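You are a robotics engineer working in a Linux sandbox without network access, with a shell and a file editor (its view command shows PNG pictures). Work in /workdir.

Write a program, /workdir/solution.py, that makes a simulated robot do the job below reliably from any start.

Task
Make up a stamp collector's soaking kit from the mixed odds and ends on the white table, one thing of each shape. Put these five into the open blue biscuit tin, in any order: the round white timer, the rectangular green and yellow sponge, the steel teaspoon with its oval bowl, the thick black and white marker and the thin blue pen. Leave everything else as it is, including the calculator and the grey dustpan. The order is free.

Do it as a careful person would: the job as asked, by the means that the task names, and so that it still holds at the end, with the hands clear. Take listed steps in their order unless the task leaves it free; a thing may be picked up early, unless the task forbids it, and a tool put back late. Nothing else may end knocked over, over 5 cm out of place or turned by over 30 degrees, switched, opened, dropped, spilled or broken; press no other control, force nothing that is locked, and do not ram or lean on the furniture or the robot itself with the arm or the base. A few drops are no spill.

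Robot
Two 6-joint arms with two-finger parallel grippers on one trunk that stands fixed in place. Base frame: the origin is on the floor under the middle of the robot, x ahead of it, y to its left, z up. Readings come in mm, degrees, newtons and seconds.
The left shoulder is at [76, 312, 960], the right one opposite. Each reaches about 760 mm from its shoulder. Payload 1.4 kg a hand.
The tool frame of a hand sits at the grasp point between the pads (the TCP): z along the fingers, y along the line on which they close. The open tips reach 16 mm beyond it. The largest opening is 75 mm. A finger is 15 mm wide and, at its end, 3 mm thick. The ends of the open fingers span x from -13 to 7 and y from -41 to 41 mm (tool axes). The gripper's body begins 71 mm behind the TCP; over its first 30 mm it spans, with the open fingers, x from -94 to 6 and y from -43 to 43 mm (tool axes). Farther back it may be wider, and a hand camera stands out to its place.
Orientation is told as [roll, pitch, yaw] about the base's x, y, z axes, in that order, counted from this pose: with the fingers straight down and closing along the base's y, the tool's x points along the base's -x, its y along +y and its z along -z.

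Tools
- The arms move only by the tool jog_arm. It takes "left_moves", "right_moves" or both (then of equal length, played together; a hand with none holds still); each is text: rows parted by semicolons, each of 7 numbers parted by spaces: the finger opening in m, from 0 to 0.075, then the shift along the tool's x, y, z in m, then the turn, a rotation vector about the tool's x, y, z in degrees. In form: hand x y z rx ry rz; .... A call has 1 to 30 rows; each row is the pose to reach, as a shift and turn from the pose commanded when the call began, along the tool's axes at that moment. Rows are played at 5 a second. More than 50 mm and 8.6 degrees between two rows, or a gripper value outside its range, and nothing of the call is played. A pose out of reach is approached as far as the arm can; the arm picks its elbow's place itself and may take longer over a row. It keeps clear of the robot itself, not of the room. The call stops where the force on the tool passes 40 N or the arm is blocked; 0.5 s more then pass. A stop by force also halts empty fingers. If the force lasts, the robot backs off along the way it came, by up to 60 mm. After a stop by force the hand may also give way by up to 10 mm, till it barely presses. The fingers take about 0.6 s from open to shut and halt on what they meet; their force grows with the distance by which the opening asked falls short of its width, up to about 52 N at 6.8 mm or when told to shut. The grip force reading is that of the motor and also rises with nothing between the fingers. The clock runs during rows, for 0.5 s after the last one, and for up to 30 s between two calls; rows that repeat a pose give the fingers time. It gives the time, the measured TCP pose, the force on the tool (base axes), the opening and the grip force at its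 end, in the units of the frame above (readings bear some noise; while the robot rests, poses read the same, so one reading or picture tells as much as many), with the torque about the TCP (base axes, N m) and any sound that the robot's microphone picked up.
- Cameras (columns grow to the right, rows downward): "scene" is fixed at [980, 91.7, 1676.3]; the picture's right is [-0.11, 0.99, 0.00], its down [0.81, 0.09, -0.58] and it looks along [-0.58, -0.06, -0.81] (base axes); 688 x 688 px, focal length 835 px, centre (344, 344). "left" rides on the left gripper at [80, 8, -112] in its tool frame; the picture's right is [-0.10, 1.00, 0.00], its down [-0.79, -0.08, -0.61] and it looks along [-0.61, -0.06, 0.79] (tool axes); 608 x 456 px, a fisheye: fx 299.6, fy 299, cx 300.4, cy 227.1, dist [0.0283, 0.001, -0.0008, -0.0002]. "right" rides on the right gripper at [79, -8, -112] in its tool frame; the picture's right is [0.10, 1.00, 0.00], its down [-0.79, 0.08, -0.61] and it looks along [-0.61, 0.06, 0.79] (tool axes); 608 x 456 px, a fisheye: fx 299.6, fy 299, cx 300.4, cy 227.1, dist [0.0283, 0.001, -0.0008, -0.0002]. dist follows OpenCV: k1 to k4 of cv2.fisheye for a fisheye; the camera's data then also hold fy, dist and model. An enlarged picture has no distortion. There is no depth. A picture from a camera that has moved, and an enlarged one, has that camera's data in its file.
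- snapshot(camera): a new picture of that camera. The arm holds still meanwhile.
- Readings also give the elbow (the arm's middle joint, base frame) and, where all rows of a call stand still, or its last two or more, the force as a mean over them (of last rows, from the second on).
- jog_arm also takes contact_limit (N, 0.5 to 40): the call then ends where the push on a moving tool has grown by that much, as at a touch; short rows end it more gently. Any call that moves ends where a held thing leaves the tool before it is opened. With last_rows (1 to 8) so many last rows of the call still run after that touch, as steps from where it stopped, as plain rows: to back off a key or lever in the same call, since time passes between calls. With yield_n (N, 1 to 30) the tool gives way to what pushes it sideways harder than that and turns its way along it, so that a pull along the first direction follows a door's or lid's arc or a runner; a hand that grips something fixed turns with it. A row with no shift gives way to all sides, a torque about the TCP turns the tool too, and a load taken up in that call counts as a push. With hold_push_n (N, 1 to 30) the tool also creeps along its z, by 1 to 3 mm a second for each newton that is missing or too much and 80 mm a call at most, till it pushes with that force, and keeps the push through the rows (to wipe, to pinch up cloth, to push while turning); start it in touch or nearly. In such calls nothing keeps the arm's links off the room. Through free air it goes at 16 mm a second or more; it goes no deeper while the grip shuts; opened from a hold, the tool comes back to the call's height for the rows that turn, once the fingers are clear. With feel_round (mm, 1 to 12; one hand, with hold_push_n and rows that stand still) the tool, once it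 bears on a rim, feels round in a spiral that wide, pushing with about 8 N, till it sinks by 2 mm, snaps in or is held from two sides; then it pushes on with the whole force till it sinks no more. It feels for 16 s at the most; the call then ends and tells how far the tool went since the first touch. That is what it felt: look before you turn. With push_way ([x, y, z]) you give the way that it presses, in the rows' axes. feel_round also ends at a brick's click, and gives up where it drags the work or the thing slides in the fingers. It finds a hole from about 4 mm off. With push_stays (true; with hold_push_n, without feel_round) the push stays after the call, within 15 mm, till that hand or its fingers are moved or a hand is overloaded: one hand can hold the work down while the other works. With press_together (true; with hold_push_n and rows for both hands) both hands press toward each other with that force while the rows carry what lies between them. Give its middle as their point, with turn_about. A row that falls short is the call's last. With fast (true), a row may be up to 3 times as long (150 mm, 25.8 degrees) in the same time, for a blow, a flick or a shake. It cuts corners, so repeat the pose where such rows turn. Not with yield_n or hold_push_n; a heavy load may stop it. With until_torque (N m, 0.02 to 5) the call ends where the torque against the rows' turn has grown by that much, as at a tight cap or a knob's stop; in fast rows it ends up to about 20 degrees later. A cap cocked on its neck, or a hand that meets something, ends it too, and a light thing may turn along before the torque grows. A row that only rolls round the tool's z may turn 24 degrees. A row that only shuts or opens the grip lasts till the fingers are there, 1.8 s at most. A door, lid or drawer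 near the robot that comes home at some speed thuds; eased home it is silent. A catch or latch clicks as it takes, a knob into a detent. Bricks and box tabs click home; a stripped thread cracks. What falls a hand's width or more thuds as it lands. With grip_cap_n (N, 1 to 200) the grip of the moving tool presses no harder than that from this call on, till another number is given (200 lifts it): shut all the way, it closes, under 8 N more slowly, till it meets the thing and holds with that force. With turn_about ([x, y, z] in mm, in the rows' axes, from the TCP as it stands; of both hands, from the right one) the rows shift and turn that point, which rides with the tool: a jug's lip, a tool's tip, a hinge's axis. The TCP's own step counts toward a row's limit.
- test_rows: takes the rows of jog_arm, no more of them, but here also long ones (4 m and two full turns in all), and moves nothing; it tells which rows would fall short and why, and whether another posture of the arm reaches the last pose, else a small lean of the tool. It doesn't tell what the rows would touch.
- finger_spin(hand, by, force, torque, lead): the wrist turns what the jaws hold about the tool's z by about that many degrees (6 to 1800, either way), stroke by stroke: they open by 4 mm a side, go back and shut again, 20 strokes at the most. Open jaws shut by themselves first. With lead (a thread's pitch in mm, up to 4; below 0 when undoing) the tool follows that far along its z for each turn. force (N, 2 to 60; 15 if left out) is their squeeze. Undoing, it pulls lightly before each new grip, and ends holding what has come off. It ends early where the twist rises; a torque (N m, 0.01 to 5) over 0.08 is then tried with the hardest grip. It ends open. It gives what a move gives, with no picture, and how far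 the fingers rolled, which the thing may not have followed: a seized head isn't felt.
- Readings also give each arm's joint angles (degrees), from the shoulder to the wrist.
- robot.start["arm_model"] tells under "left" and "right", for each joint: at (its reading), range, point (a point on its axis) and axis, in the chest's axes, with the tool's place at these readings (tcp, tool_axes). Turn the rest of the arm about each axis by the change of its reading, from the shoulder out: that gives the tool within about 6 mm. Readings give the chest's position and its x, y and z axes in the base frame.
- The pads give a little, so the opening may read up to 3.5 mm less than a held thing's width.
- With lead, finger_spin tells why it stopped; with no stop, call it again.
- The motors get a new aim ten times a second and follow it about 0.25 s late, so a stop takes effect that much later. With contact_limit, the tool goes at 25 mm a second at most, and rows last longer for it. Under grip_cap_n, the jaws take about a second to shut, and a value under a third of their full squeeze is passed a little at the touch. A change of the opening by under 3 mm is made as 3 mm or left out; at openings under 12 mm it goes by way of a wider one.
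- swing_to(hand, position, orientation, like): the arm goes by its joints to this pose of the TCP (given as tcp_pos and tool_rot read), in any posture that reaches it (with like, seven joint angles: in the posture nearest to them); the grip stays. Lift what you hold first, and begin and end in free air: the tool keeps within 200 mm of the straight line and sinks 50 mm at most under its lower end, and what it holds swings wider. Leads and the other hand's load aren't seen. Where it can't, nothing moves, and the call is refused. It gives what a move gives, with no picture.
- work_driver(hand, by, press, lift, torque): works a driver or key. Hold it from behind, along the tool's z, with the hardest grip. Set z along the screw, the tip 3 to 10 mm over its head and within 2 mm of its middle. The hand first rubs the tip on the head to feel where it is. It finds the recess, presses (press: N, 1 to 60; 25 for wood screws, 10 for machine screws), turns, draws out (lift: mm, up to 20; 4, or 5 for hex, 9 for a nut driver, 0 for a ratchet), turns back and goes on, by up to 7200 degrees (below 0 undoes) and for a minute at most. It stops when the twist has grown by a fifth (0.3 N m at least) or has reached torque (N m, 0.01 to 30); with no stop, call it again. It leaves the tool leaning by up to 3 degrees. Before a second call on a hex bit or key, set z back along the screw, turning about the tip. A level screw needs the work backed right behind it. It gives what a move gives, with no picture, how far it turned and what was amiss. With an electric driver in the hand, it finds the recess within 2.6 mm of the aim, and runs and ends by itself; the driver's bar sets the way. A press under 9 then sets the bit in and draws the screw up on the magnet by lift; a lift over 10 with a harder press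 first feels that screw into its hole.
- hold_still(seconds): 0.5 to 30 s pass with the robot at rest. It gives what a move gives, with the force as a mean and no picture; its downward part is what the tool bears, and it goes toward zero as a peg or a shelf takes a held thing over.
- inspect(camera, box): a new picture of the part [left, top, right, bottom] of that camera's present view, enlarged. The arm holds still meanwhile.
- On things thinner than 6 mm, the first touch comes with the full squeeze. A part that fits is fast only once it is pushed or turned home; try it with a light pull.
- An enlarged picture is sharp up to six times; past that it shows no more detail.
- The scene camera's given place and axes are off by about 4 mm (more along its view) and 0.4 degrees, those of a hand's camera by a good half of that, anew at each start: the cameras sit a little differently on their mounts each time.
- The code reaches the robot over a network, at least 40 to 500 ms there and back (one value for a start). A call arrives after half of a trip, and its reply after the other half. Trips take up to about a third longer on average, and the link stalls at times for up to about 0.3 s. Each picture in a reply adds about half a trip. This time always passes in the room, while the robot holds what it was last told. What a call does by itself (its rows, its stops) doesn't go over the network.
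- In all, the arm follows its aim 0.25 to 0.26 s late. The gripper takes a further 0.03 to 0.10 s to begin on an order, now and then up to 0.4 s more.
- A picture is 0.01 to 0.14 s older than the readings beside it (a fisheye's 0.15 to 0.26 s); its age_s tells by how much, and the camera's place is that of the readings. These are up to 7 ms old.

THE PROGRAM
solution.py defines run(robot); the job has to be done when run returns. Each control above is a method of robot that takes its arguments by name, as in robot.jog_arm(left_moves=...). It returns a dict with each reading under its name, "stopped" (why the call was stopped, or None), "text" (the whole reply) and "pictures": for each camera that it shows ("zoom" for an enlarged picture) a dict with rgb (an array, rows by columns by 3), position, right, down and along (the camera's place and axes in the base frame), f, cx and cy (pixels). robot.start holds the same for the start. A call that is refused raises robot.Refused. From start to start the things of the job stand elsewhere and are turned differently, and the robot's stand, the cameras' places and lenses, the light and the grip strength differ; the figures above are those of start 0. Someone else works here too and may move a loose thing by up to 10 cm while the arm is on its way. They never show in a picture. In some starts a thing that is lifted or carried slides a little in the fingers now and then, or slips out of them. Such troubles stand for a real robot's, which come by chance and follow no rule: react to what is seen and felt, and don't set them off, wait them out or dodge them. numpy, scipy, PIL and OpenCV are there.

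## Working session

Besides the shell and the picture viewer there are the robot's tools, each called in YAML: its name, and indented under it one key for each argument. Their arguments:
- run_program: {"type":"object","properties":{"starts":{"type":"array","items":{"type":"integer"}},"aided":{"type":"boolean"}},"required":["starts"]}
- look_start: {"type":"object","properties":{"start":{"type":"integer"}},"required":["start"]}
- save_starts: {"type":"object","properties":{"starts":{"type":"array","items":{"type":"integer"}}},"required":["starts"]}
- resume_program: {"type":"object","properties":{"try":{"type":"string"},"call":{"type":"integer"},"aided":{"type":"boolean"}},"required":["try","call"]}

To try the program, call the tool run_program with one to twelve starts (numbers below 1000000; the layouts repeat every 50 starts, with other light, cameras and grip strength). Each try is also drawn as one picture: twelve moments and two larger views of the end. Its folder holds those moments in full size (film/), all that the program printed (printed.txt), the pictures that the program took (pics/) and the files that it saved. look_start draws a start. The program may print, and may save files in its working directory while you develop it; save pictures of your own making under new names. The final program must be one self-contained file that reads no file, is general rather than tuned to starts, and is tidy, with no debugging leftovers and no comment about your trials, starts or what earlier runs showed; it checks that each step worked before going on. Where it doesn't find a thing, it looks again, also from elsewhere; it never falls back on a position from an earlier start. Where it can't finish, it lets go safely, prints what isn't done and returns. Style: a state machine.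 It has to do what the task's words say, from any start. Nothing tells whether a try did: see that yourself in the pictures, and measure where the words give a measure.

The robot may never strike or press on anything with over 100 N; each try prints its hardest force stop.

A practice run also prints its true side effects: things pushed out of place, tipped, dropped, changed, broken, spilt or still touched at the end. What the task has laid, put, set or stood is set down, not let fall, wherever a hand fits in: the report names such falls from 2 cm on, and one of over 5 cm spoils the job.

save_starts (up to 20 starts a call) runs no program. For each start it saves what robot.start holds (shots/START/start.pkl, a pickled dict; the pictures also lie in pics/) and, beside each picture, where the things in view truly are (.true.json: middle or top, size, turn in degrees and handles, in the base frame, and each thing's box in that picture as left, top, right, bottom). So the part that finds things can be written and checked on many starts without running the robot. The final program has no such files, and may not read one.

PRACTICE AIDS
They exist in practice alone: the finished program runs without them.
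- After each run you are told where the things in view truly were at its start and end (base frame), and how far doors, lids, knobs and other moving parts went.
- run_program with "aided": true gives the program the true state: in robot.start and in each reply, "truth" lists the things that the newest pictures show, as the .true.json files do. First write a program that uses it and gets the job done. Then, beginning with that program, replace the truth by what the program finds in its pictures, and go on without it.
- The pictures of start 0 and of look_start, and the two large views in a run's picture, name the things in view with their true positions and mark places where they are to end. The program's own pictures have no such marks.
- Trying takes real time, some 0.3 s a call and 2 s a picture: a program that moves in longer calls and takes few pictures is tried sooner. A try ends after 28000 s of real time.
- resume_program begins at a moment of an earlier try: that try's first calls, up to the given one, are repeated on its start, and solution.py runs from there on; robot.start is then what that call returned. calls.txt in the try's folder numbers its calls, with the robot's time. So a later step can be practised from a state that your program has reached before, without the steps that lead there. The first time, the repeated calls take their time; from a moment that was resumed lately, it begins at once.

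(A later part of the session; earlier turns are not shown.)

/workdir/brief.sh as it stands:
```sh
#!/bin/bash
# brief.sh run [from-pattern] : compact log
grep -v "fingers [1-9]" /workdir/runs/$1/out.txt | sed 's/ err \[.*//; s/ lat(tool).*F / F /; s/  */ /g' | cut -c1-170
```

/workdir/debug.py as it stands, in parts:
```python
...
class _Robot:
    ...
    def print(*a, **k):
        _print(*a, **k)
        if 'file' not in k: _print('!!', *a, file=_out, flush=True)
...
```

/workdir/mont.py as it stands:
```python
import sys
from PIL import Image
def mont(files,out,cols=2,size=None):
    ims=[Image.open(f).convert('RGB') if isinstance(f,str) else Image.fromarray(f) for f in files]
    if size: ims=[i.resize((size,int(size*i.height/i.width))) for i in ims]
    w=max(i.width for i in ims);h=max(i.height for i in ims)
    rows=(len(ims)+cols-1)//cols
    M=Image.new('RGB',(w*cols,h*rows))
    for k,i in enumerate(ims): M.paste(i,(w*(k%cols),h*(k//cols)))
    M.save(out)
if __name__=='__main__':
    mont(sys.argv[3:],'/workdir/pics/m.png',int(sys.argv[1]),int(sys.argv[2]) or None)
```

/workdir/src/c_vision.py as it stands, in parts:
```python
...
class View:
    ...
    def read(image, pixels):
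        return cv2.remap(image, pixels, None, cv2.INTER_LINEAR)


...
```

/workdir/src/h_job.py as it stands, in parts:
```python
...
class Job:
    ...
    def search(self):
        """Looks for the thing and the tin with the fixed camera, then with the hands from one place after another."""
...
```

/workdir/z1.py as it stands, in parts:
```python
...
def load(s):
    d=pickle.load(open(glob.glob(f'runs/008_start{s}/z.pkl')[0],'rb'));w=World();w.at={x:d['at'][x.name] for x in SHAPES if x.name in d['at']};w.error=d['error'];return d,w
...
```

```bash
cd /workdir && ./brief.sh 016_start70 | awk '/^\[2[0-9][0-9]\]/{f=1} f' | head -90; ls runs/016_start70 | head -80
```

```text
[205] CHOOSE marker
 grip timer left cost 0.2 RELAY xyz [607. 229. 776.] post [28. 0. 0.] slack 43 bank 0 open 75
[205] APPROACH timer
 look#35 left +bisc0.77/0.9 +spon*0.88/0.5 +time0.89/1.0 +mark0.62/0.9 +dust0.68/0.6
[207] AIM timer
 lower 0/0 5/7 -1/5 1/6 1/5 6/5 5/4 2/2 -> left -0.4 F [-2.1, 0.2, 1.6]
 look#36 left +bisc0.79/0.8 +spon*0.87/0.6 +time0.91/1.0 +mark0.63/0.7 +dust0.67/0.6
[216] GRIP timer
 lower 15/16 18/16 14/12 4/6 7/5 -0/4 3/4 3/2 -> left -1.0 F [0.8, 0.1, 0.9]
 fingers 0 -> 61.2 force 29.6 moved [-0. 0.2 -0.1]
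 held [ 0.2 1.2 -0.3 -0.1 -0.1 1.2] match 0.73 shown 0.62 n 7 gap 61.2
 look#37 left +bisc0.81/0.9 +spon*0.86/0.6 -mark0.53/0.4 +dust0.93/0.4
[228] CARRY timer
 held [0. 0. 0. 0. 0. 0.] match 0.62 shown 0.61 n 7 gap 61.2
 look#38 left +bisc0.91/0.3 +spon*0.96/1.0 -mark0.45/0.2
 place cost 0.3 fall 0 RELAY xyz [483. -27. 773.] post [18. 23. 49.] slack 38
[231] SET_DOWN timer
 lower 8/0 15/13 4/7 2/6 4/5 6/4 0/4 3/4 0/4 0/4 -> left -1.5 F [1.1, -1.6, 2.2]
[245] VERIFY timer
 look#39 left +bisc0.94/0.4 +spon*0.97/1.0 +time0.86/1.0 +dust0.66/0.4
[246] CHOOSE timer
 grip marker left cost 6.5 RELAY xyz [694. 148. 774.] post [36. 15. 89.] slack 20 bank -36 open 38
[246] APPROACH marker
 look#40 left +mark0.96/1.0 +dust0.86/0.4
[250] AIM marker
 lower 12/14 5/9 6/7 7/4 4/4 -> left -0.7 F [6.2, -2.6, 0.0]
 look#41 left +mark0.92/0.9 +dust0.76/0.3
[256] GRIP marker
 lower 6/10 12/8 0/4 0/4 -0/4 1/4 -0/-9 -> left 6.2 F [-5.5, 1.5, 0.7]
 fingers 0 -> 15.6 force 29.4 moved [ 0.1 0.5 -1.1]
 held [ 0.1 2.7 0.3 4.5 -0.2 3.7] match 0.83 shown 0.72 n 9 gap 15.6
 look#42 left +dust0.90/0.4
[269] CARRY marker
 held [ 0. -1. -0. -0. -0.1 2.4] match 0.98 shown 0.71 n 9 gap 15.6
 look#43 left +bisc0.86/0.8 +spon*0.87/0.3 +time0.64/0.9 -pen0.31/0.1
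 place cost 1.4 fall 0 RELAY xyz [452. 86. 774.] post [ 3. -17. -80.] slack 79
[274] SET_DOWN marker
 lower 0/0 9/16 18/16 16/16 16/16 16/15 7/8 7/6 3/4 3/4 1/4 0/4 -> left -0.0 F [3.9, -1.0, 5.6]
 SOUND ['heard: thud']
[290] VERIFY marker
 look#44 left +bisc0.89/0.7 +time0.59/0.8 -mark0.28/1.0 -pen0.18/0.2
[291] CHOOSE marker
 grip marker right cost 1.0 TIN xyz [451. 80. 765.] post [41. 23. 24.] slack 105 bank 0 open 38
[292] APPROACH marker
 look#45 right +spon*0.86/0.8 -mark0.31/1.0 +dust0.59/0.5
!! approach, marker: not where it was
[295] RECOVER marker
 look#46 right +spon*0.87/1.0 +dust0.56/0.7 -mark0.25/1.0
[301] CHOOSE marker
[301] SEARCH marker
 look#47 scene +bisc0.83/1.0 +spon*0.82/1.0 +time0.86/1.0 +pen0.95/1.0 +dust0.78/0.9 -teas0.36/0.8 -mark0.32/0.7
 look#48 right +bisc0.96/0.7 +spon*0.79/0.4 +time0.93/1.0 +dust0.76/0.6 -mark0.35/1.0
 look#49 right +bisc0.89/0.9 +spon*0.85/1.0 +time0.79/1.0 +pen0.96/0.4 +dust0.56/0.4 -teas0.09/0.4 -mark0.24/1.0
 look#50 right +bisc0.92/1.0 -mark0.21/0.9
 look#51 left +bisc0.84/0.7 +spon*0.87/1.0 +time0.77/1.0 +dust0.94/0.6 -mark0.26/1.0
 look#52 left +bisc0.93/0.5 +spon*0.99/1.0 +time0.84/0.9 +dust0.91/0.9 -mark0.33/1.0
 look#53 right +bisc0.94/0.8 +spon*0.96/1.0 +time0.72/1.0 +dust0.85/0.4 -mark0.48/1.0
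 look#54 left +bisc0.87/1.0 +spon*0.92/1.0 +time0.79/1.0 +dust0.69/0.8 -mark0.32/0.9
!! search, marker: not found
[321] RECOVER marker
 look#55 left +bisc0.87/1.0 +spon*0.92/1.0 +time0.77/1.0 +dust0.69/0.8 -mark0.30/0.8
[326] CHOOSE marker
 grip sponge left cost 0.4 RELAY xyz [526. 175. 797.] post [ 6. -15. -67.] slack 49 bank 0 open 60
[326] APPROACH sponge
 look#56 left +spon*0.90/1.0 +time0.83/0.8 +dust0.67/0.5
[328] AIM sponge
 lower -1/0 3/5 4/4 5/4 -> left 0.1 F [-2.8, 0.7, 1.5]
 look#57 left -bisc0.49/0.3 +spon*0.88/1.0 +time0.80/0.7 +dust0.78/0.3
[333] GRIP sponge
 lower 13/16 10/12 10/8 2/4 5/4 0/2 3/2 -> left -1.4 F [-2.5, 0.6, 0.9]
 held [-0.3 -3.5 -0.9 -2.4 1.1 -2.6] match 0.82 shown 0.62 n 15 gap 21.6
 look#58 left +bisc0.61/0.5 +dust0.77/0.4
[344] CARRY sponge
 held [-0.4 0.7 -0.2 0.6 0.5 -1.7] match 0.91 shown 0.60 n 15 gap 21.6
 look#59 left +bisc0.85/0.9 -time0.60/0.4 +dust1.00/0.3
 place cost 0.9 fall 0 RELAY xyz [463. 87. 792.] post [ 5. -12. -68.] slack 69
[348] SET_DOWN sponge
 lower 15/16 10/14 13/10 5/5 5/4 3/4 1/4 1/4 -> left -3.1 F [-3.4, 1.1, 3.1]
[360] VERIFY sponge
 look#60 left +bisc0.94/0.6 +spon*0.83/1.0 +time0.81/0.5 +dust1.00/0.3
[361] CHOOSE sponge
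 grip sponge right cost 2.0 TIN xyz [460. 55. 795.] post [34. 33. 39.] slack 96 bank 0 open 60
[363] APPROACH sponge
 look#61 right +spon*0.92/1.0 +time1.00/0.3 +dust0.66/0.9
[365] AIM sponge
 lower 6/9 3/6 9/5 2/3 1/2 -> left 0.8 F [-2.3, -1.2, 0.9]
 look#62 right +spon*0.88/1.0 +time1.00/0.4 +dust0.68/0.8
[371] GRIP sponge
 lower 18/16 6/10 11/8 3/4 3/4 4/4 -> left -0.0 F [0.9, 1.3, 2.3]
 STOP stopped in row 2 (right hand): the held thing left the tool; the commanded pose is now the measured one | time_s: 541.0 left_tcp_pos: [280.2, 481.3, 1020.2] left_to
calls.txt
film
film.png
look000.jpg
look001.jpg
look002.jpg
look003.jpg
look004.jpg
look005.jpg
look006.jpg
look007.jpg
look008.jpg
look009.jpg
look010.jpg
look011.jpg
look012.jpg
look013.jpg
look014.jpg
look015.jpg
look016.jpg
look017.jpg
look018.jpg
look019.jpg
look020.jpg
look021.jpg
look022.jpg
look023.jpg
look024.jpg
look025.jpg
look026.jpg
look027.jpg
look028.jpg
look029.jpg
look030.jpg
look031.jpg
look032.jpg
look033.jpg
look034.jpg
look035.jpg
look036.jpg
look037.jpg
look038.jpg
look039.jpg
look040.jpg
look041.jpg
look042.jpg
look043.jpg
look044.jpg
look045.jpg
look046.jpg
look047.jpg
look048.jpg
look049.jpg
look050.jpg
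look051.jpg
look052.jpg
look053.jpg
look054.jpg
look055.jpg
look056.jpg
look057.jpg
look058.jpg
look059.jpg
look060.jpg
look061.jpg
look062.jpg
look063.jpg
look064.jpg
look065.jpg
look066.jpg
look067.jpg
look068.jpg
look069.jpg
look070.jpg
look071.jpg
look072.jpg
look073.jpg
look074.jpg
look075.jpg
look076.jpg
```

```bash
cd /workdir && python3 mont.py 2 608 runs/016_start70/look041.jpg runs/016_start70/look042.jpg runs/016_start70/look043.jpg runs/016_start70/look044.jpg; grep -n -A8 "SET_DOWN marker" runs/016_start70/out.txt | head -40
```

```text
202:[274] SET_DOWN marker
203-   lower 0/0 9/16 18/16 16/16 16/16 16/15 7/8 7/6 3/4 3/4 1/4 0/4 -> left -0.0 lat(tool) [-0.1  0.3  0. ] rot [-0.2 -0.1 -0. ] F [3.9, -1.0, 5.6]
204-   fingers 30 -> 29.7 force 0.0 moved [-0.7 -0.2  0.5]
205-   SOUND ['heard: thud']
206-   fingers 75.0 -> 75.0 force 0.1 moved [ 0.1 -1.1  0.4]
207-[290] VERIFY marker
208-   look#44 left +bisc0.89/0.7 +time0.59/0.8 -mark0.28/1.0 -pen0.18/0.2 err [-1.2  0.4  0.7 -9.   1.5 -3.3] TRUE tin [705.0, -91.0, 792.0]
209-[291] CHOOSE marker
210-   grip marker right cost 1.0 TIN xyz [451.  80. 765.] post [41. 23. 24.] slack 105 bank 0 open 38
```

View /workdir/pics/m.png

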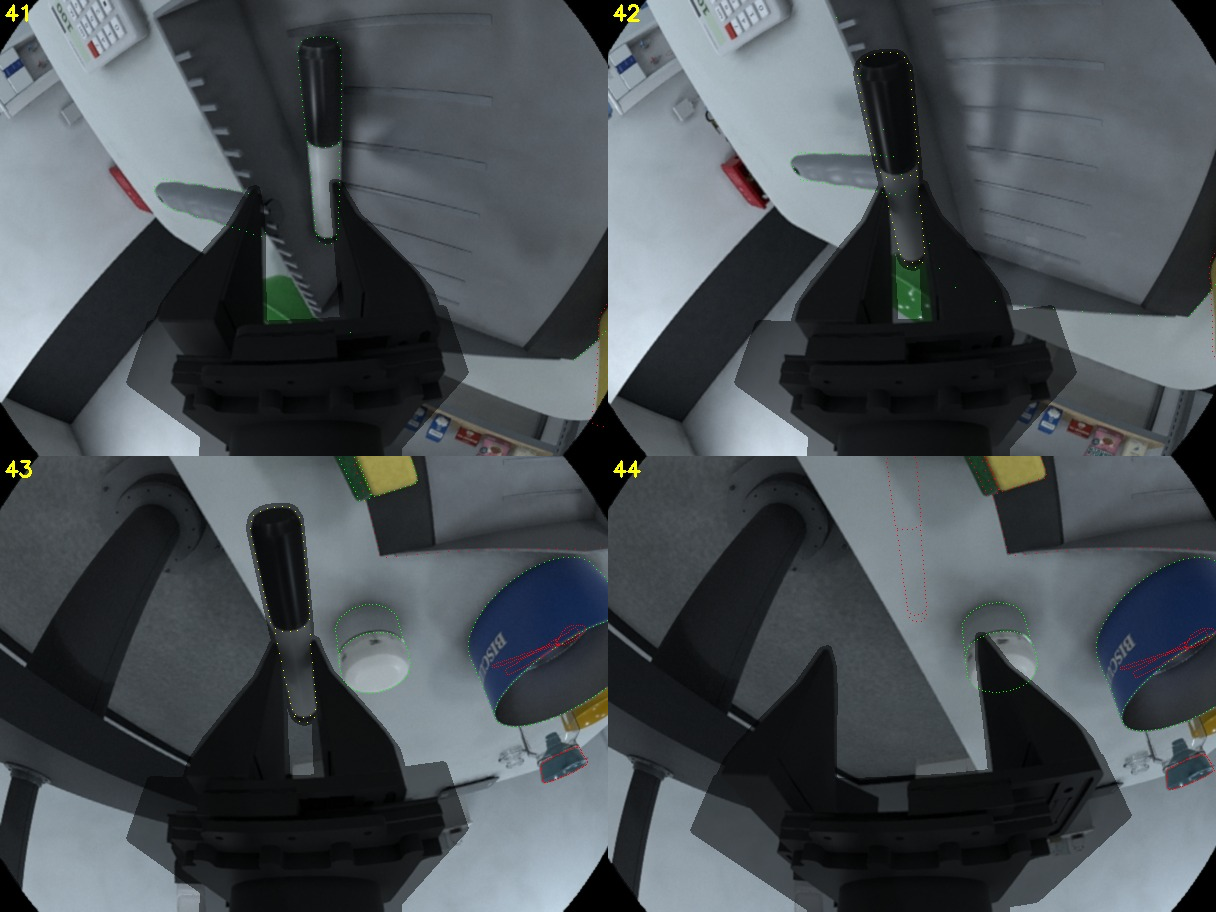

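```bash
cd /workdir && cat > stat_roll.py <<'EOF'
import glob, pickle, re, numpy as np, sys
np.set_printoptions(suppress=True, precision=0, linewidth=200)
for d in sorted(glob.glob('runs/0*_start*')):
    if int(d[5:8]) < int(sys.argv[1]): continue
    try: L = open(d+'/out.txt').read().split('\n'); S = pickle.load(open(d+'/shots.pkl','rb'))
    except Exception: continue
    for i,l in enumerate(L):
        if 'VERIFY marker' in l:
            pl = [x for x in L[:i] if 'place cost' in x][-1]
            if 'RELAY' not in pl: continue
            n = [int(re.search(r'look#(\d+)', x).group(1)) for x in L[i:] if 'look#' in x][0]
            a = S[n]['at'].get('marker')
            later = [S[k]['at'].get('marker') for k in range(n+1, min(n+4, len(S)))]
            yaw = np.degrees(np.arctan2(a[1,0], a[0,0]))
            print(d[5:], 'laid', a[:2,3], 'yaw %.0f' % yaw, 'roll', [None if b is None else round(float((b[:3,3]-a[:3,3])@a[:3,1])) for b in later], 'truth', S[min(n+1,len(S)-1)]['truth'].get('marker',{}).get('centre'))
EOF
python3 stat_roll.py 11
```

```text
013_start20 laid [464. -12.] yaw 12 roll [3, 1, 4] truth [464.0, -5.0, 760.0]
013_start5 laid [464. 101.] yaw -96 roll [-1, -1, None] truth [464.0, 110.0, 760.0]
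013_start64 laid [466.  31.] yaw -96 roll [0, 0, None] truth [466.0, 34.0, 760.0]
013_start69 laid [441.  72.] yaw -108 roll [-4, -5, -5] truth [437.0, 76.0, 760.0]
013_start9 laid [439.  17.] yaw -108 roll [1, -30, -31] truth [431.0, 105.0, 760.0]
014_start50 laid [428. -26.] yaw -108 roll [-3, -3, -3] truth [423.0, -27.0, 759.0]
014_start51 laid [464.  44.] yaw -96 roll [-3, -3, None] truth [460.0, 40.0, 760.0]
014_start52 laid [404. -25.] yaw 24 roll [0, 0, None] truth [414.0, -29.0, 759.0]
014_start53 laid [428. -27.] yaw 12 roll [5, 5, None] truth [430.0, -23.0, 760.0]
014_start54 laid [380.  58.] yaw -96 roll [-2, -2, None] truth [380.0, 54.0, 759.0]
014_start56 laid [392.  86.] yaw -96 roll [-3, -4, None] truth [386.0, 88.0, 759.0]
014_start58 laid [440.  30.] yaw -108 roll [-13, -13, None] truth [426.0, 38.0, 759.0]
014_start60 laid [394.  14.] yaw -108 roll [-15, -15, None] truth [381.0, 16.0, 758.0]
014_start62 laid [416.  57.] yaw -96 roll [-1, -1, -1] truth [415.0, 57.0, 759.0]
014_start63 laid [440.  86.] yaw -96 roll [-1, -1, None] truth [432.0, 91.0, 760.0]
015_start50 laid [415. -25.] yaw -96 roll [-2, 0, None] truth [415.0, -27.0, 759.0]
015_start51 laid [462.  71.] yaw -108 roll [-1, -2, None] truth [457.0, 70.0, 760.0]
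015_start55 laid [442. 112.] yaw -96 roll [-4, -5, None] truth [438.0, 130.0, 758.0]
015_start57 laid [463.  16.] yaw -96 roll [1, 1, None] truth [460.0, 18.0, 760.0]
015_start58 laid [440.  30.] yaw -108 roll [-1, -1, -1] truth [437.0, 34.0, 760.0]
015_start59 laid [451.  29.] yaw -108 roll [0, -1, None] truth [442.0, 19.0, 760.0]
015_start66 laid [380.  57.] yaw -96 roll [-2, -2, None] truth [382.0, 54.0, 759.0]
015_start67 laid [404. -26.] yaw 24 roll [4, 4, None] truth [407.0, -21.0, 760.0]
016_start59 laid [453.  29.] yaw -108 roll [-5, -6, None] truth [440.0, 24.0, 760.0]
016_start61 laid [464. -69.] yaw -12 roll [0, 1, None] truth [465.0, -62.0, 759.0]
016_start70 laid [452.  86.] yaw 72 roll [0, None, None] truth [303.0, 81.0, 8.0]
016_start71 laid [369. -81.] yaw -96 roll [1, 2, None] truth [381.0, -86.0, 759.0]
016_start72 laid [418. -71.] yaw -96 roll [0, 0, None] truth [415.0, -75.0, 759.0]
016_start73 laid [441. -41.] yaw -84 roll [0, -1, None] truth [444.0, -45.0, 760.0]
016_start74 laid [417. -42.] yaw -84 roll [1, 1, None] truth [420.0, -44.0, 759.0]
016_start75 laid [392.  72.] yaw -96 roll [-5, -5, None] truth [382.0, 77.0, 759.0]
016_start76 laid [380.  73.] yaw -96 roll [1, 1, None] truth [388.0, 70.0, 759.0]
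016_start77 laid [404.  86.] yaw -96 roll [-2, -2, None] truth [399.0, 89.0, 759.0]
016_start78 laid [379. 100.] yaw -96 roll [0, 0, None] truth [379.0, 101.0, 759.0]
016_start79 laid [392. -41.] yaw -108 roll [-1, -1, None] truth [389.0, -41.0, 759.0]
```

```bash
cd /workdir && cat > stat_edge.py <<'EOF'
import glob, pickle, numpy as np, cv2
ims=[]
for d in sorted(glob.glob('runs/01[45]_start*')):
    S = pickle.load(open(d+'/shots.pkl','rb'))
    b = S[-1]['bare']; im = np.dstack([b*200]*3).astype(np.uint8)
    for k,a in S[3]['at'].items():
        c=((a[:2,3]-[230,-570])/4).astype(int); cv2.circle(im,(c[1],c[0]),{'biscuit tin':24}.get(k,3),(0,0,255),1)
    cv2.putText(im,d[-2:],(2,12),0,.4,(0,255,255),1)
    ims.append(np.pad(im,((1,1),(1,1),(0,0)),constant_values=90))
rows=[np.hstack(ims[i:i+5]) for i in range(0,20,5)]
cv2.imwrite('pics/m.png',np.vstack(rows))
EOF
python3 stat_edge.py
```

```text
(no output)
```

View /workdir/pics/m.png

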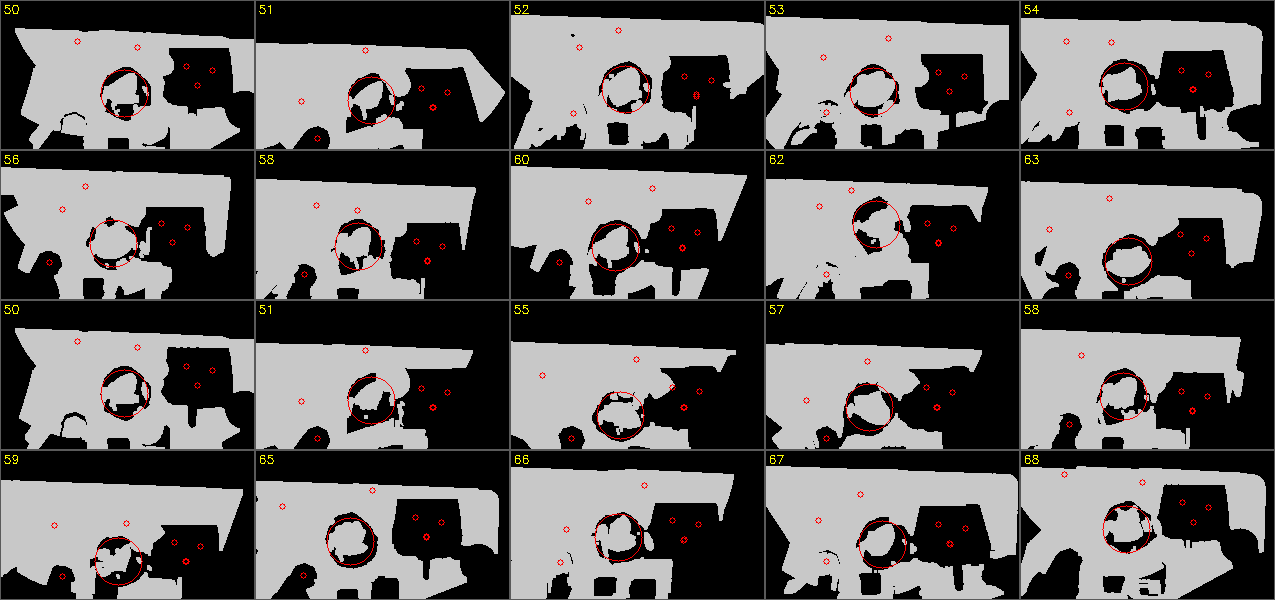

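```bash
cd /workdir && head -40 runs/016_start76/out.txt | cut -c1-520; grep -h -B3 "fingers 0" runs/01[456]_start*/out.txt | grep -A3 "GRIP teaspoon" | grep -v "^--" | grep "lower\|fingers" | sed 's/.*-> left/left/' | paste - - | cut -c1-200 | head -50
```

```text
[0] SURVEY teaspoon
   reloc biscuit tin [ 559. -165.  745.] was None 0.90/1.0 
   reloc sponge [506.  74. 751.] was None 0.93/1.0 
   reloc timer [528. 177. 751.] was None 0.98/1.0 
   reloc marker [591. 115. 750.] was None 0.96/1.0 
   reloc pen [ 381. -308.  750.] was None 0.97/1.0 zoom
   reloc dustpan [593. 115. 747.] was None 0.50/0.9 
   look#0 scene -jar 0.49/0.3 +bisc0.90/1.0 +spon0.93/1.0 +time0.98/1.0 +mark0.96/1.0 +pen0.97/1.0 +dust0.50/0.9 err [-0.2 -0.1  0.  -0.  -0.   7. ] TRUE tin [564.0, -164.0, 792.0]
   reloc teaspoon [ 352. -147.  749.] was None 0.78/1.0 zoom
   look#1 right -bisc0.74/0.7 -time0.31/0.9 +pen0.97/1.0 +dust0.94/0.3 +teas0.78/1.0 err [-0.4  3.9  0.  -2.1 -1.   1.6] TRUE tin [564.0, -164.0, 792.0]
   look#2 left +spon0.87/0.5 -dust1.00/0.2 -jar 0.49/1.0 err [ 1.9  3.6 -5.3 -1.8  0.1 -0.6] TRUE tin [564.0, -164.0, 792.0]
[2] CHOOSE teaspoon
   grip teaspoon right cost 0.6 TIN xyz [ 355. -150.  767.] post [ 1. 16. 87.] slack 87 bank 0 open 34
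[2] APPROACH teaspoon
   reloc teaspoon [ 365. -196.  748.] was [ 353. -146.  750.] 0.93/0.7 
   look#3 right -spon0.68/0.8 +time0.95/0.7 -mark0.39/0.4 +teas0.93/0.7 err [-1.   4.4  1.  -4.5 -2.6  2.9] TRUE tin [564.0, -164.0, 792.0]
   look#4 right +bisc0.65/0.4 +spon0.54/0.4 +time0.98/0.5 +pen0.98/0.5 +teas0.88/1.0 err [-0.6  4.   1.2 -5.2 -3.1 -0.4] TRUE tin [564.0, -164.0, 792.0]
[8] AIM teaspoon
   lower 0/0 -> left -0.1 lat(tool) [-1.7  0.5  0.5] rot [-0.3 -0.6 -0.2] F [2.6, 0.6, -1.0]
   look#5 right +bisc0.68/0.3 +spon0.50/0.6 +time0.87/0.6 +pen0.99/0.5 +dust0.80/0.3 +teas0.72/1.0 err [-0.6  3.7  0.8 -5.1 -3.7 -0.4] TRUE tin [564.0, -164.0, 792.0]
[10] GRIP teaspoon
   lower 1/9 11/9 4/4 3/4 0/4 0/4 -> left 1.8 lat(tool) [ 0.1 -1.3 -0. ] rot [ 0.2  0.  -0.1] F [-2.1, -0.8, 7.8]
   STOP stopped in row 2 (right hand): the force on the tool passed its limit at 40 N (the readings are from after the stop); the commanded pose is now the measured one | time_s: 26.6 left_tcp_pos: [275.2, 446.9, 1022.6] left_tool_rot: [0.9, -0.2, -0.1] left_force: [-0.3, 0.2, 0.0] left_mean force: [0.08, -0.14, -0.15] left_wrist_torque: [0.03, 0.02, -0.02] left_finger_gap: 74.9 left_finger_force: 0.1 left_joint angles: [-29.1, 5.8, 0.0, 88.7, 84.9, 90.7, -29.2] left_elbow: [101.0, 322.9, 1222.9] right_tcp_pos: [36
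!! grip, teaspoon: the right arm was stopped: stopped in row 2 (right hand): the force on the tool passed its limit at 40 N (the readings are from after the stop); the commanded pose is now the measured one
[17] RECOVER teaspoon
   fingers 0 -> 5.2 force 33.6 moved [0.1 0.  0. ]
   fingers 15.2 -> 15.0 force 0.1 moved [2.  1.2 0.3]
   fingers 75.0 -> 74.5 force 0.0 moved [0.4 0.4 1.6]
   reloc teaspoon [ 364. -200.  749.] was None 0.78/1.0 zoom
   look#6 right +bisc0.65/0.4 +spon0.79/1.0 +time0.92/0.7 +mark0.75/0.9 +dust0.70/0.4 +teas0.80/1.0 err [-0.4  3.9  0.6 -3.7 -3.4  0.2] TRUE tin [564.0, -164.0, 792.0]
[24] CHOOSE teaspoon
   grip teaspoon right cost 0.6 TIN xyz [ 363. -200.  767.] post [  2. -16. -84.] slack 94 bank -0 open 34
[24] APPROACH teaspoon
   look#7 right +bisc0.96/0.5 +pen0.86/1.0 +teas0.80/1.0 err [ 0.4  4.5  0.1 -7.4 -1.3 -0.7] TRUE tin [564.0, -164.0, 792.0]
[27] AIM teaspoon
   lower 6/4 3/4 -> left 0.7 lat(tool) [ 0.3 -0.2 -0.1] rot [0.2 0.  0.3] F [-2.0, -0.2, 2.2]
   look#8 right +bisc0.91/0.6 +teas0.76/1.0 err [ 0.5  4.6 -0.  -7.7 -1.9 -0.3] TRUE tin [564.0, -164.0, 792.0]
[30] GRIP teaspoon
   lower 8/10 7/6 4/4 2/4 0/4 0/4 -> left 2.4 lat(tool) [-0.4 -0.9  0.1] rot [ 0.2 -0.1 -0.1] F [-1.0, 0.5, 8.8]
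   fingers 0 -> 5.6 force 34.1 moved [-1.7 -0.4 -0.2]
left -0.6 lat(tool) [-0.1 -0.6  0.1] rot [ 0.1 -0.1 -0.2] F [-3.4, -1.5, 5.0]	   fingers 0.0 -> 5.3 force 32.1 moved [1.7 1.6 0.2]
left -1.3 lat(tool) [-1.  -1.2  0.7] rot [ 0.3 -0.1  0.1] F [0.6, -0.7, 5.7]	   fingers 0.0 -> 5.3 force 30.0 moved [-0.6  0.9 -0.3]
left 2.6 lat(tool) [-0.   1.2  0. ] rot [-0.3  0.2 -0.1] F [-1.0, -1.0, 10.2]	   fingers 0.0 -> 5.0 force 31.6 moved [0.6 1.6 0. ]
left 2.1 lat(tool) [-0.4  0.5  0.2] rot [ 0.  -0.1 -0.1] F [-2.8, -3.2, 6.5]	   fingers 0.0 -> 5.3 force 32.0 moved [ 0.9 -0.7 -0.1]
left 0.8 lat(tool) [-0.3 -0.   0.1] rot [-0.   0.2  0. ] F [-3.7, -1.7, 7.3]	   fingers 0.0 -> 5.5 force 27.0 moved [-0.5 -0.4 -0.1]
left 1.2 lat(tool) [-0.3 -0.6  0.1] rot [ 0.1  0.  -0.1] F [-3.7, -0.6, 6.6]	   fingers 0.0 -> 5.5 force 33.1 moved [ 1.9 -0.4 -0.1]
left 2.7 lat(tool) [ 0.3  0.8 -0.2] rot [-0.1  0.1  0.4] F [-0.6, -1.0, 6.9]	   fingers 0.0 -> 5.4 force 30.1 moved [-8.9  0.9 -0.9]
left 6.1 lat(tool) [-1.  -1.9  0.5] rot [ 0.2 -0.4 -0.3] F [-1.8, -0.4, 5.0]	   fingers 0.0 -> 5.0 force 29.0 moved [ 1.8 -0.4 -1.2]
left 1.3 lat(tool) [-0.7  0.7  0.4] rot [-0.2 -0.   0.5] F [0.4, -1.7, 5.9]	   fingers 0.0 -> 2.2 force 27.8 moved [10.  -0.2 -1.2]
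left 0.2 lat(tool) [-0.3 -0.3  0.2] rot [ 0.1 -0.3  0.1] F [-0.1, -0.2, 6.9]	   fingers 0.0 -> 5.6 force 33.4 moved [0.4 1.3 0.2]
left -1.3 lat(tool) [-0.3 -0.4  0.1] rot [ 0.1 -0.   0. ] F [-2.5, 0.6, 7.6]	   fingers 0.0 -> 5.5 force 30.9 moved [ 0.   0.3 -0.1]
left -0.7 lat(tool) [-0.8 -0.1  0.7] rot [-0.  -0.6 -0.2] F [-4.5, -1.4, 9.4]	   fingers 0.0 -> 5.4 force 32.6 moved [3.2 1.4 0.1]
left -0.2 lat(tool) [ 0.8  0.2 -0.4] rot [-0.1  0.   0.3] F [-8.2, -5.9, 6.2]	   fingers 0.0 -> 5.3 force 32.1 moved [3.3 4.4 0.4]
left -2.3 lat(tool) [-0.9  0.6  0.6] rot [-0.  -0.4  0.3] F [-0.9, -1.9, 9.2]	   fingers 0.0 -> 5.3 force 32.3 moved [0.6 1.1 0. ]
left 0.9 lat(tool) [-2.   0.3  1.7] rot [-0.2 -0.6  0. ] F [-1.6, -1.0, 3.6]	   fingers 0.0 -> 5.2 force 33.6 moved [ 0.6 -1.  -0.2]
left -0.1 lat(tool) [ 0.4  0.3 -0.4] rot [ 0. -0. -0.] F [-6.0, -2.7, 9.3]	   fingers 0.0 -> 5.3 force 32.1 moved [6.2 1.9 0. ]
left 1.3 lat(tool) [-0.3  1.2  0.1] rot [-0.3 -0.   0.4] F [-7.0, -1.6, 8.0]	   fingers 0.0 -> 5.4 force 29.3 moved [-6.2  0.4 -0.8]
left 2.6 lat(tool) [-0.4 -0.9  0.3] rot [ 0.2 -0.   0.6] F [0.3, -0.5, 4.7]	   fingers 0.0 -> 5.4 force 29.7 moved [-9.5  0.5 -1.2]
left 1.0 lat(tool) [-0.2  0.1  0.2] rot [-0.  -0.4  0.2] F [-5.1, -1.0, 5.0]	   fingers 0.0 -> 0.0 force 27.4 moved [-0.8  0.4 -1.1]
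!! grip, teaspoon: the fingers stand at 0 mm, so they don't hold it	left 2.3 lat(tool) [ 1.1  2.  -0.9] rot [-0.8 -0.2  0.5] F [-5.7, -5.4, 10.5]
   fingers 0.0 -> 5.0 force 28.9 moved [6.6 5.7 0.4]	left -0.6 lat(tool) [ 0.2  0.4 -0.1] rot [ 0.   0.2 -0.1] F [-3.7, -1.9, 6.8]
   fingers 0.0 -> 5.3 force 30.3 moved [-0.3  1.2 -0.1]	left 2.1 lat(tool) [ 1.1  0.8 -0.3] rot [0.1 0.1 0.3] F [-2.8, -2.3, 5.2]
   fingers 0.0 -> 5.2 force 32.1 moved [-2.  -0.2 -0.3]	left 1.8 lat(tool) [-0.9  0.1  0.5] rot [-0.2 -0.3  0. ] F [-3.5, -1.8, 12.2]
   fingers 0.0 -> 5.7 force 31.0 moved [2.3 1.  0. ]	left 1.6 lat(tool) [-1.1 -3.6  0.3] rot [ 0.7 -0.2 -0.3] F [-1.7, -1.5, 4.2]
   fingers 0.0 -> 5.6 force 27.3 moved [-3.1 -1.6 -0.6]	left 6.6 lat(tool) [-0.4 -0.6  0.5] rot [ 0.1 -0.3  0.2] F [1.5, 0.3, 2.6]
   fingers 14 -> 13.9 force 0.5 moved [-2.  -0.7 -1.2]	   fingers 0 -> 5.0 force 35.6 moved [ 2.8 -0.  -0.2]
left -1.3 lat(tool) [ 0.5 -0.8 -0.1] rot [ 0.2  0.2 -0.1] F [-4.7, -2.9, 3.9]	   fingers 0 -> 5.6 force 31.2 moved [ 3.7  2.  -0.2]
left 2.9 lat(tool) [ 0.1 -1.5 -0.1] rot [-0.  -0.3 -0.7] F [-0.4, 0.1, 6.3]	   fingers 0 -> 5.1 force 31.7 moved [ 2.2 -0.9 -0.3]
left -0.4 lat(tool) [ 1.8  0.5 -0.5] rot [-0.2  0.4  0.5] F [0.1, -0.1, 10.3]	   fingers 0 -> 5.7 force 35.8 moved [ 1.3  1.7 -0.1]
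left 1.3 lat(tool) [-1.   0.6  0.4] rot [-0.2 -0.2 -0. ] F [-5.9, -2.4, 8.6]	   fingers 0 -> 5.3 force 32.3 moved [-1.1 -1.1  0.1]
left -0.7 lat(tool) [ 0.2 -0.7 -0.1] rot [-0.1  0.1  0.1] F [-3.3, -0.8, 5.8]	   fingers 0 -> 5.4 force 35.7 moved [-0.   0.2  0. ]
left 1.2 lat(tool) [-2.7 -0.2  1.1] rot [ 0.1 -0.4 -0. ] F [-3.0, -0.8, 8.8]	   fingers 0 -> 5.3 force 28.9 moved [ 0.9 -0.7  0.2]
left 1.3 lat(tool) [-0.  -0.3  0. ] rot [-0.   0.2 -0.2] F [-4.6, -2.5, 10.7]	   fingers 0 -> 5.7 force 32.9 moved [ 1.8 -0.  -0.1]
left 2.4 lat(tool) [-0.4 -0.9  0.1] rot [ 0.2 -0.1 -0.1] F [-1.0, 0.5, 8.8]	   fingers 0 -> 5.6 force 34.1 moved [-1.7 -0.4 -0.2]
left -1.9 lat(tool) [-1.   0.7  0.7] rot [-0.1 -0.5  0. ] F [-7.4, -3.8, 5.7]	   fingers 0 -> 5.4 force 31.3 moved [ 2.4  0.5 -0.1]
left 2.3 lat(tool) [ 0.2  0.3 -0.1] rot [0.  0.2 0.2] F [-1.0, -2.8, 11.3]	   fingers 0 -> 5.1 force 32.3 moved [ 0.4  2.3 -0.2]
left 2.6 lat(tool) [ 0.6 -0.2 -0.2] rot [0.1 0.2 0.1] F [-0.7, -0.7, 6.7]	   fingers 0 -> 5.4 force 33.0 moved [-0.9  0.  -0.4]
```

```bash
cd /workdir && for r in 014 015; do for d in runs/${r}_start*; do awk -v d=$d '/GRIP sponge/{f=1} /VERIFY|RECOVER/{if(f)print d, s; f=0; s=""} f&&/fingers 0/{s=s" F:"$4"/"$6} f&&/held/{s=s" g:"$NF}' $d/out.txt; done; done; diff src_v3/f_plan.py src/f_plan.py | head -60; grep -n "force" src_v3/*.py
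```

```text
runs/014_start50  F:44.9/6.8 g:42.1 g:42.1
runs/014_start50  F:42.8/7.3 g:39.1 g:39.1
runs/014_start51  F:37.0/6.4 g:32.6 g:32.6
runs/014_start51  F:44.2/6.6 g:43.3 g:41.8
runs/014_start52  F:46.3/6.2 g:43.4 g:43.4
runs/014_start52  F:44.2/6.8 g:41.3 g:41.3
runs/014_start53  F:39.4/6.8 g:36.7 g:36.7
runs/014_start54  F:36.1/7.1 g:32.8 g:32.8
runs/014_start56  F:43.7/7.2 g:41.0 g:41.0
runs/014_start56  F:43.7/7.4 g:43.5 g:43.5
runs/014_start58  F:35.0/7.1 g:29.4 g:29.4
runs/014_start58  F:44.4/7.0 g:41.6 g:41.6
runs/014_start60  F:46.7/6.3 g:42.6 g:42.6
runs/014_start60  F:44.2/6.9 g:44.2 g:44.2
runs/014_start62  F:37.5/7.8 g:34.7 g:34.7
runs/014_start63  F:40.5/6.8 g:37.4 g:37.4
runs/014_start63  F:42.2/6.9 g:39.4 g:39.4
runs/015_start50  F:38.6/7.0 g:38.6 g:38.6
runs/015_start51  F:39.6/6.8 g:38.9 g:38.9
runs/015_start51  F:46.2/6.4 g:43.3 g:43.3
runs/015_start55  F:41.2/6.4 g:38.3 g:38.3 g:38.3
runs/015_start55  F:45.8/7.0 g:43.0 g:43.0
runs/015_start57  F:37.2/7.3 g:37.2 g:37.2 g:37.2 g:37.2 g:37.2
runs/015_start57  F:44.5/7.0 g:41.8 g:41.8
runs/015_start58  F:37.2/6.7 g:31.7 g:31.7
runs/015_start58  F:43.4/7.3 g:43.4 g:43.4
runs/015_start59  F:31.6/6.4 g:26.0 g:26.0
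runs/015_start59  F:23.2/7.0 g:22.9 g:22.9
runs/015_start65  F:36.1/7.2 g:33.0 g:33.0
runs/015_start66  F:40.0/6.7 g:42.5 g:37.2
runs/015_start67  F:44.3/6.6 g:42.0 g:42.0
runs/015_start67  F:44.3/6.7 g:41.4 g:42.2
runs/015_start68  F:43.4/7.5 g:43.2 g:43.2
8c8
<     force: float     # of the squeeze, in N
---
>     shut: float      # the opening asked for in the grip
21c21
< FLAT_SPONGE = Handling(62, (18, 68), (75,), 11, (-26, 0, 26), 16, 7, 12, 31, (0, 28))
---
> FLAT_SPONGE = Handling(62, (47, 68), (75,), 49, (-26, 0, 26), 16, 7, 12, 31, (0, 28))
23,25c23,25
<     PEN: Handling(10, (3, 16), (34, 22), 28, (-32, -12, 0, 12, 32), 5, 0, 24, 0, (0, -26)),
<     MARKER: Handling(17, (9, 24), (38, 28, 22), 28, (-36, -15, 0, 15, 36), 8.5, 0, 28, 0, (0, -40)),
<     SPOON: Handling(5, (1.2, 12), (34, 20), 30, (-26, -2), 8, 0, 12, 8, (0, -50)),
---
>     PEN: Handling(10, (3, 16), (34, 22), 0, (-32, -12, 0, 12, 32), 5, 0, 24, 0, (0, -26)),
>     MARKER: Handling(17, (9, 24), (38, 28, 22), 0, (-36, -15, 0, 15, 36), 8.5, 0, 28, 0, (0, -40)),
>     SPOON: Handling(5, (1.2, 12), (34, 20), 0, (-26, -2), 8, 0, 12, 8, (0, -50)),
28,30c28,30
<     SPONGE_ON_EDGE: Handling(30, (8, 36), (60, 46), 11, (-26, 0, 26), 42, 30, 12, 15, (0, 58)),
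<     TIMER: Handling(62, (52, 68), (75,), 28, (0,), 15, 6, 4, 31, (2, 28)),
<     TIMER_ON_SIDE: Handling(62, (52, 68), (75,), 28, (-14,), 31, 18, 16, 0, (2, 28)),
---
>     SPONGE_ON_EDGE: Handling(30, (18, 36), (60, 46), 20, (-26, 0, 26), 42, 30, 12, 15, (0, 58)),
>     TIMER: Handling(62, (52, 68), (75,), 0, (0,), 15, 6, 4, 31, (2, 28)),
>     TIMER_ON_SIDE: Handling(62, (52, 68), (75,), 0, (-14,), 31, 18, 16, 0, (2, 28)),
149c149,150
<     settled = (np.median(support, axis=-1) - floor) * (shape.size[1] > 40)  # narrow things may roll off what is below
---
>     settled = np.percentile(support, 30, axis=-1) - floor
>     settled *= shape.size[1] > 40  # narrow things may roll off what is below them
222,225c223,228
<     to_beat = best.grip.cost - 3 if best else np.inf
<     for grip in sorted(options["left"][:3] + options["right"][:3], key=lambda grip: grip.cost) if relay_allowed else ():
<         if grip.cost < to_beat and grip.cost + plan_place(world, grip.side, thing, grip.held, False).cost / 4 < to_beat:
<             return Move(grip, False)
---
>     best_cost = best.grip.cost - 3 if best else np.inf
>     for grip in options["left"][:4] + options["right"][:3] if relay_allowed else ():
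>         if grip.cost < best_cost:
>             cost = grip.cost + plan_place(world, grip.side, thing, grip.held, False).cost / 4
>             if cost < best_cost:
>                 best, best_cost = Move(grip, False), cost
src_v3/f_plan.py:8:    force: float     # of the squeeze, in N
src_v3/h_job.py:201:        arm.set_fingers(0.0, grip_cap_n=handling.force)
```

```bash
cd /workdir && grep -n "GRIP sponge" -A3 runs/016_start59/out.txt | head -5 | cut -c1-200; grep -n "grip_cap\|0.04900" runs/016_start59/calls.txt | cut -c1-150 | head; sed -n 1,3p runs/016_start59/calls.txt | cut -c1-200
```

```text
66:[97] GRIP sponge
67-   lower 11/13 11/9 3/5 4/4 5/4 -> left 0.4 lat(tool) [-0.7 -0.9  0.1] rot [ 0.1  0.  -0.1] F [4.5, -0.7, 0.3]
68-   STOP stopped in row 2 (left hand): the held thing left the tool; the commanded pose is now the measured one | time_s: 150.8 left_tcp_pos: [594.2, 128.5, 781.1] left_tool_rot: [9.4, -25.0, -94.9]
69-!! grip, sponge: the left arm was stopped: stopped in row 2 (left hand): the held thing left the tool; the commanded pose is now the measured one
--
1 3.7 s inspect
2 14.9 s jog_arm
3 15.2 s snapshot
```

```bash
cd /workdir && sed -n 100,105p runs/016_start59/calls.txt; cat > solution.py <<'EOF'
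def run(robot):
    def go(rows, **k):
        r = robot.jog_arm(left_moves=rows, **k)
        return "%.1f/%.1f%s" % (r["left_finger_gap"], r["left_finger_force"], " STOP " + r["stopped"][:60] if r["stopped"] else "") + " t%.1f" % r["time_s"]
    for cap in (4, 5, 6, 7, 8, 9):
        out = [go("0 0 0 0 0 0 0;0 0 0 0 0 0 0", grip_cap_n=cap)]
        out.append(go("0 0 0 0 0 0 0;0 0 0 0 0 0 0"))
        out.append(go("0 0 0 -0.01 0 0 0;0 0 0 -0.02 0 0 0;0 0 0 -0.03 0 0 0;0 0 0 -0.04 0 0 0"))
        out.append(go("0 0 0 0.01 0 0 0;0 0 0 0.02 0 0 0;0 0 0 0.03 0 0 0;0 0 0 0.04 0 0 0"))
        out.append(go("0.075 0 0 0 0 0 0;0.075 0 0 0 0 0 0"))
        print(cap, out)
EOF
```

```text
100 146.4 s jog_arm
101 147.3 s jog_arm
102 148.3 s jog_arm
103 150.8 s jog_arm
104 152.0 s jog_arm
105 153.5 s jog_arm
```

resume_program:
  try: "016_start59"
  call: 102

```text
start 59: the program ran to its end; ended at 203 s after 30 calls; force stops 0; side effects: none; picture: runs/017_start59/film.png
truly, at the start (base frame, mm): kitchen timer middle [608.0, 230.0, 771.0], turned -90.0 degrees; biscuit tin top [668.0, -100.0, 754.0], turned -90.0 degrees; sponge middle [591.0, 125.0, 770.0]; marker pen middle [668.0, 170.0, 763.0], turned -90.0 degrees; teaspoon middle [519.0, -69.0, 757.0], turned 99.0 degrees; pen middle [526.0, -354.0, 755.0], turned 115.0 degrees
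truly, at the end (base frame, mm): kitchen timer middle [608.0, 230.0, 771.0], turned -90.0 degrees; biscuit tin top [667.0, -100.0, 754.0], turned -90.0 degrees; sponge middle [592.0, 130.0, 770.0]; marker pen middle [668.0, 170.0, 763.0], turned -90.0 degrees; teaspoon middle [679.0, -141.0, 761.0], turned 17.0 degrees; pen middle [673.0, -117.0, 759.0], turned -162.0 degrees; dustpan middle [686.0, 170.0, 782.0], turned 180.0 degrees; dial middle [608.0, 230.0, 802.0], turned to 0.0 degrees (shut 0.0, open 355.0); biscuit tin middle [667.0, -100.0, 792.0], turned -90.0 degrees; bowl middle [793.0, 365.0, 779.0], turned -90.0 degrees; calculator middle [898.0, 0.0, 760.0], turned -90.0 degrees; sticky notes middle [820.0, -150.0, 755.0], turned -90.0 degrees
truly, parts that move: dial turns from 0 (shut) to 355 (open) degrees: 0 at the start, 0 to 0 on the way, 0 at the end
4 ['55.5/2.5 t150.8', '55.5/2.9 t152.0', '55.5/2.7 t153.6', '55.5/3.0 t155.3', '74.4/0.1 t156.7']
5 ['51.1/4.0 t159.8', '51.1/3.9 t160.9', '51.1/3.6 t162.5', '51.1/3.5 t164.3', '75.0/0.0 t165.6']
6 ['50.8/3.1 t168.4', '50.8/3.9 t169.6', '47.7/4.0 t171.7', '47.7/4.4 t173.2', '74.7/0.1 t174.6']
7 ['47.7/4.5 t177.6', '47.7/4.0 t178.8', '44.3/4.8 t180.8', '44.6/4.8 t182.4', '75.0/0.0 t183.8']
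8 ['44.3/4.8 t186.8', '44.3/4.8 t188.0', '41.2/4.2 t189.6', '41.2/5.3 t191.2', '75.0/0.0 t192.6']
9 ['39.4/5.5 t196.4', '36.6/6.3 t197.5', '33.5/5.6 t199.6', '33.5/5.7 t201.2', '75.0/0.1 t202.6']
```

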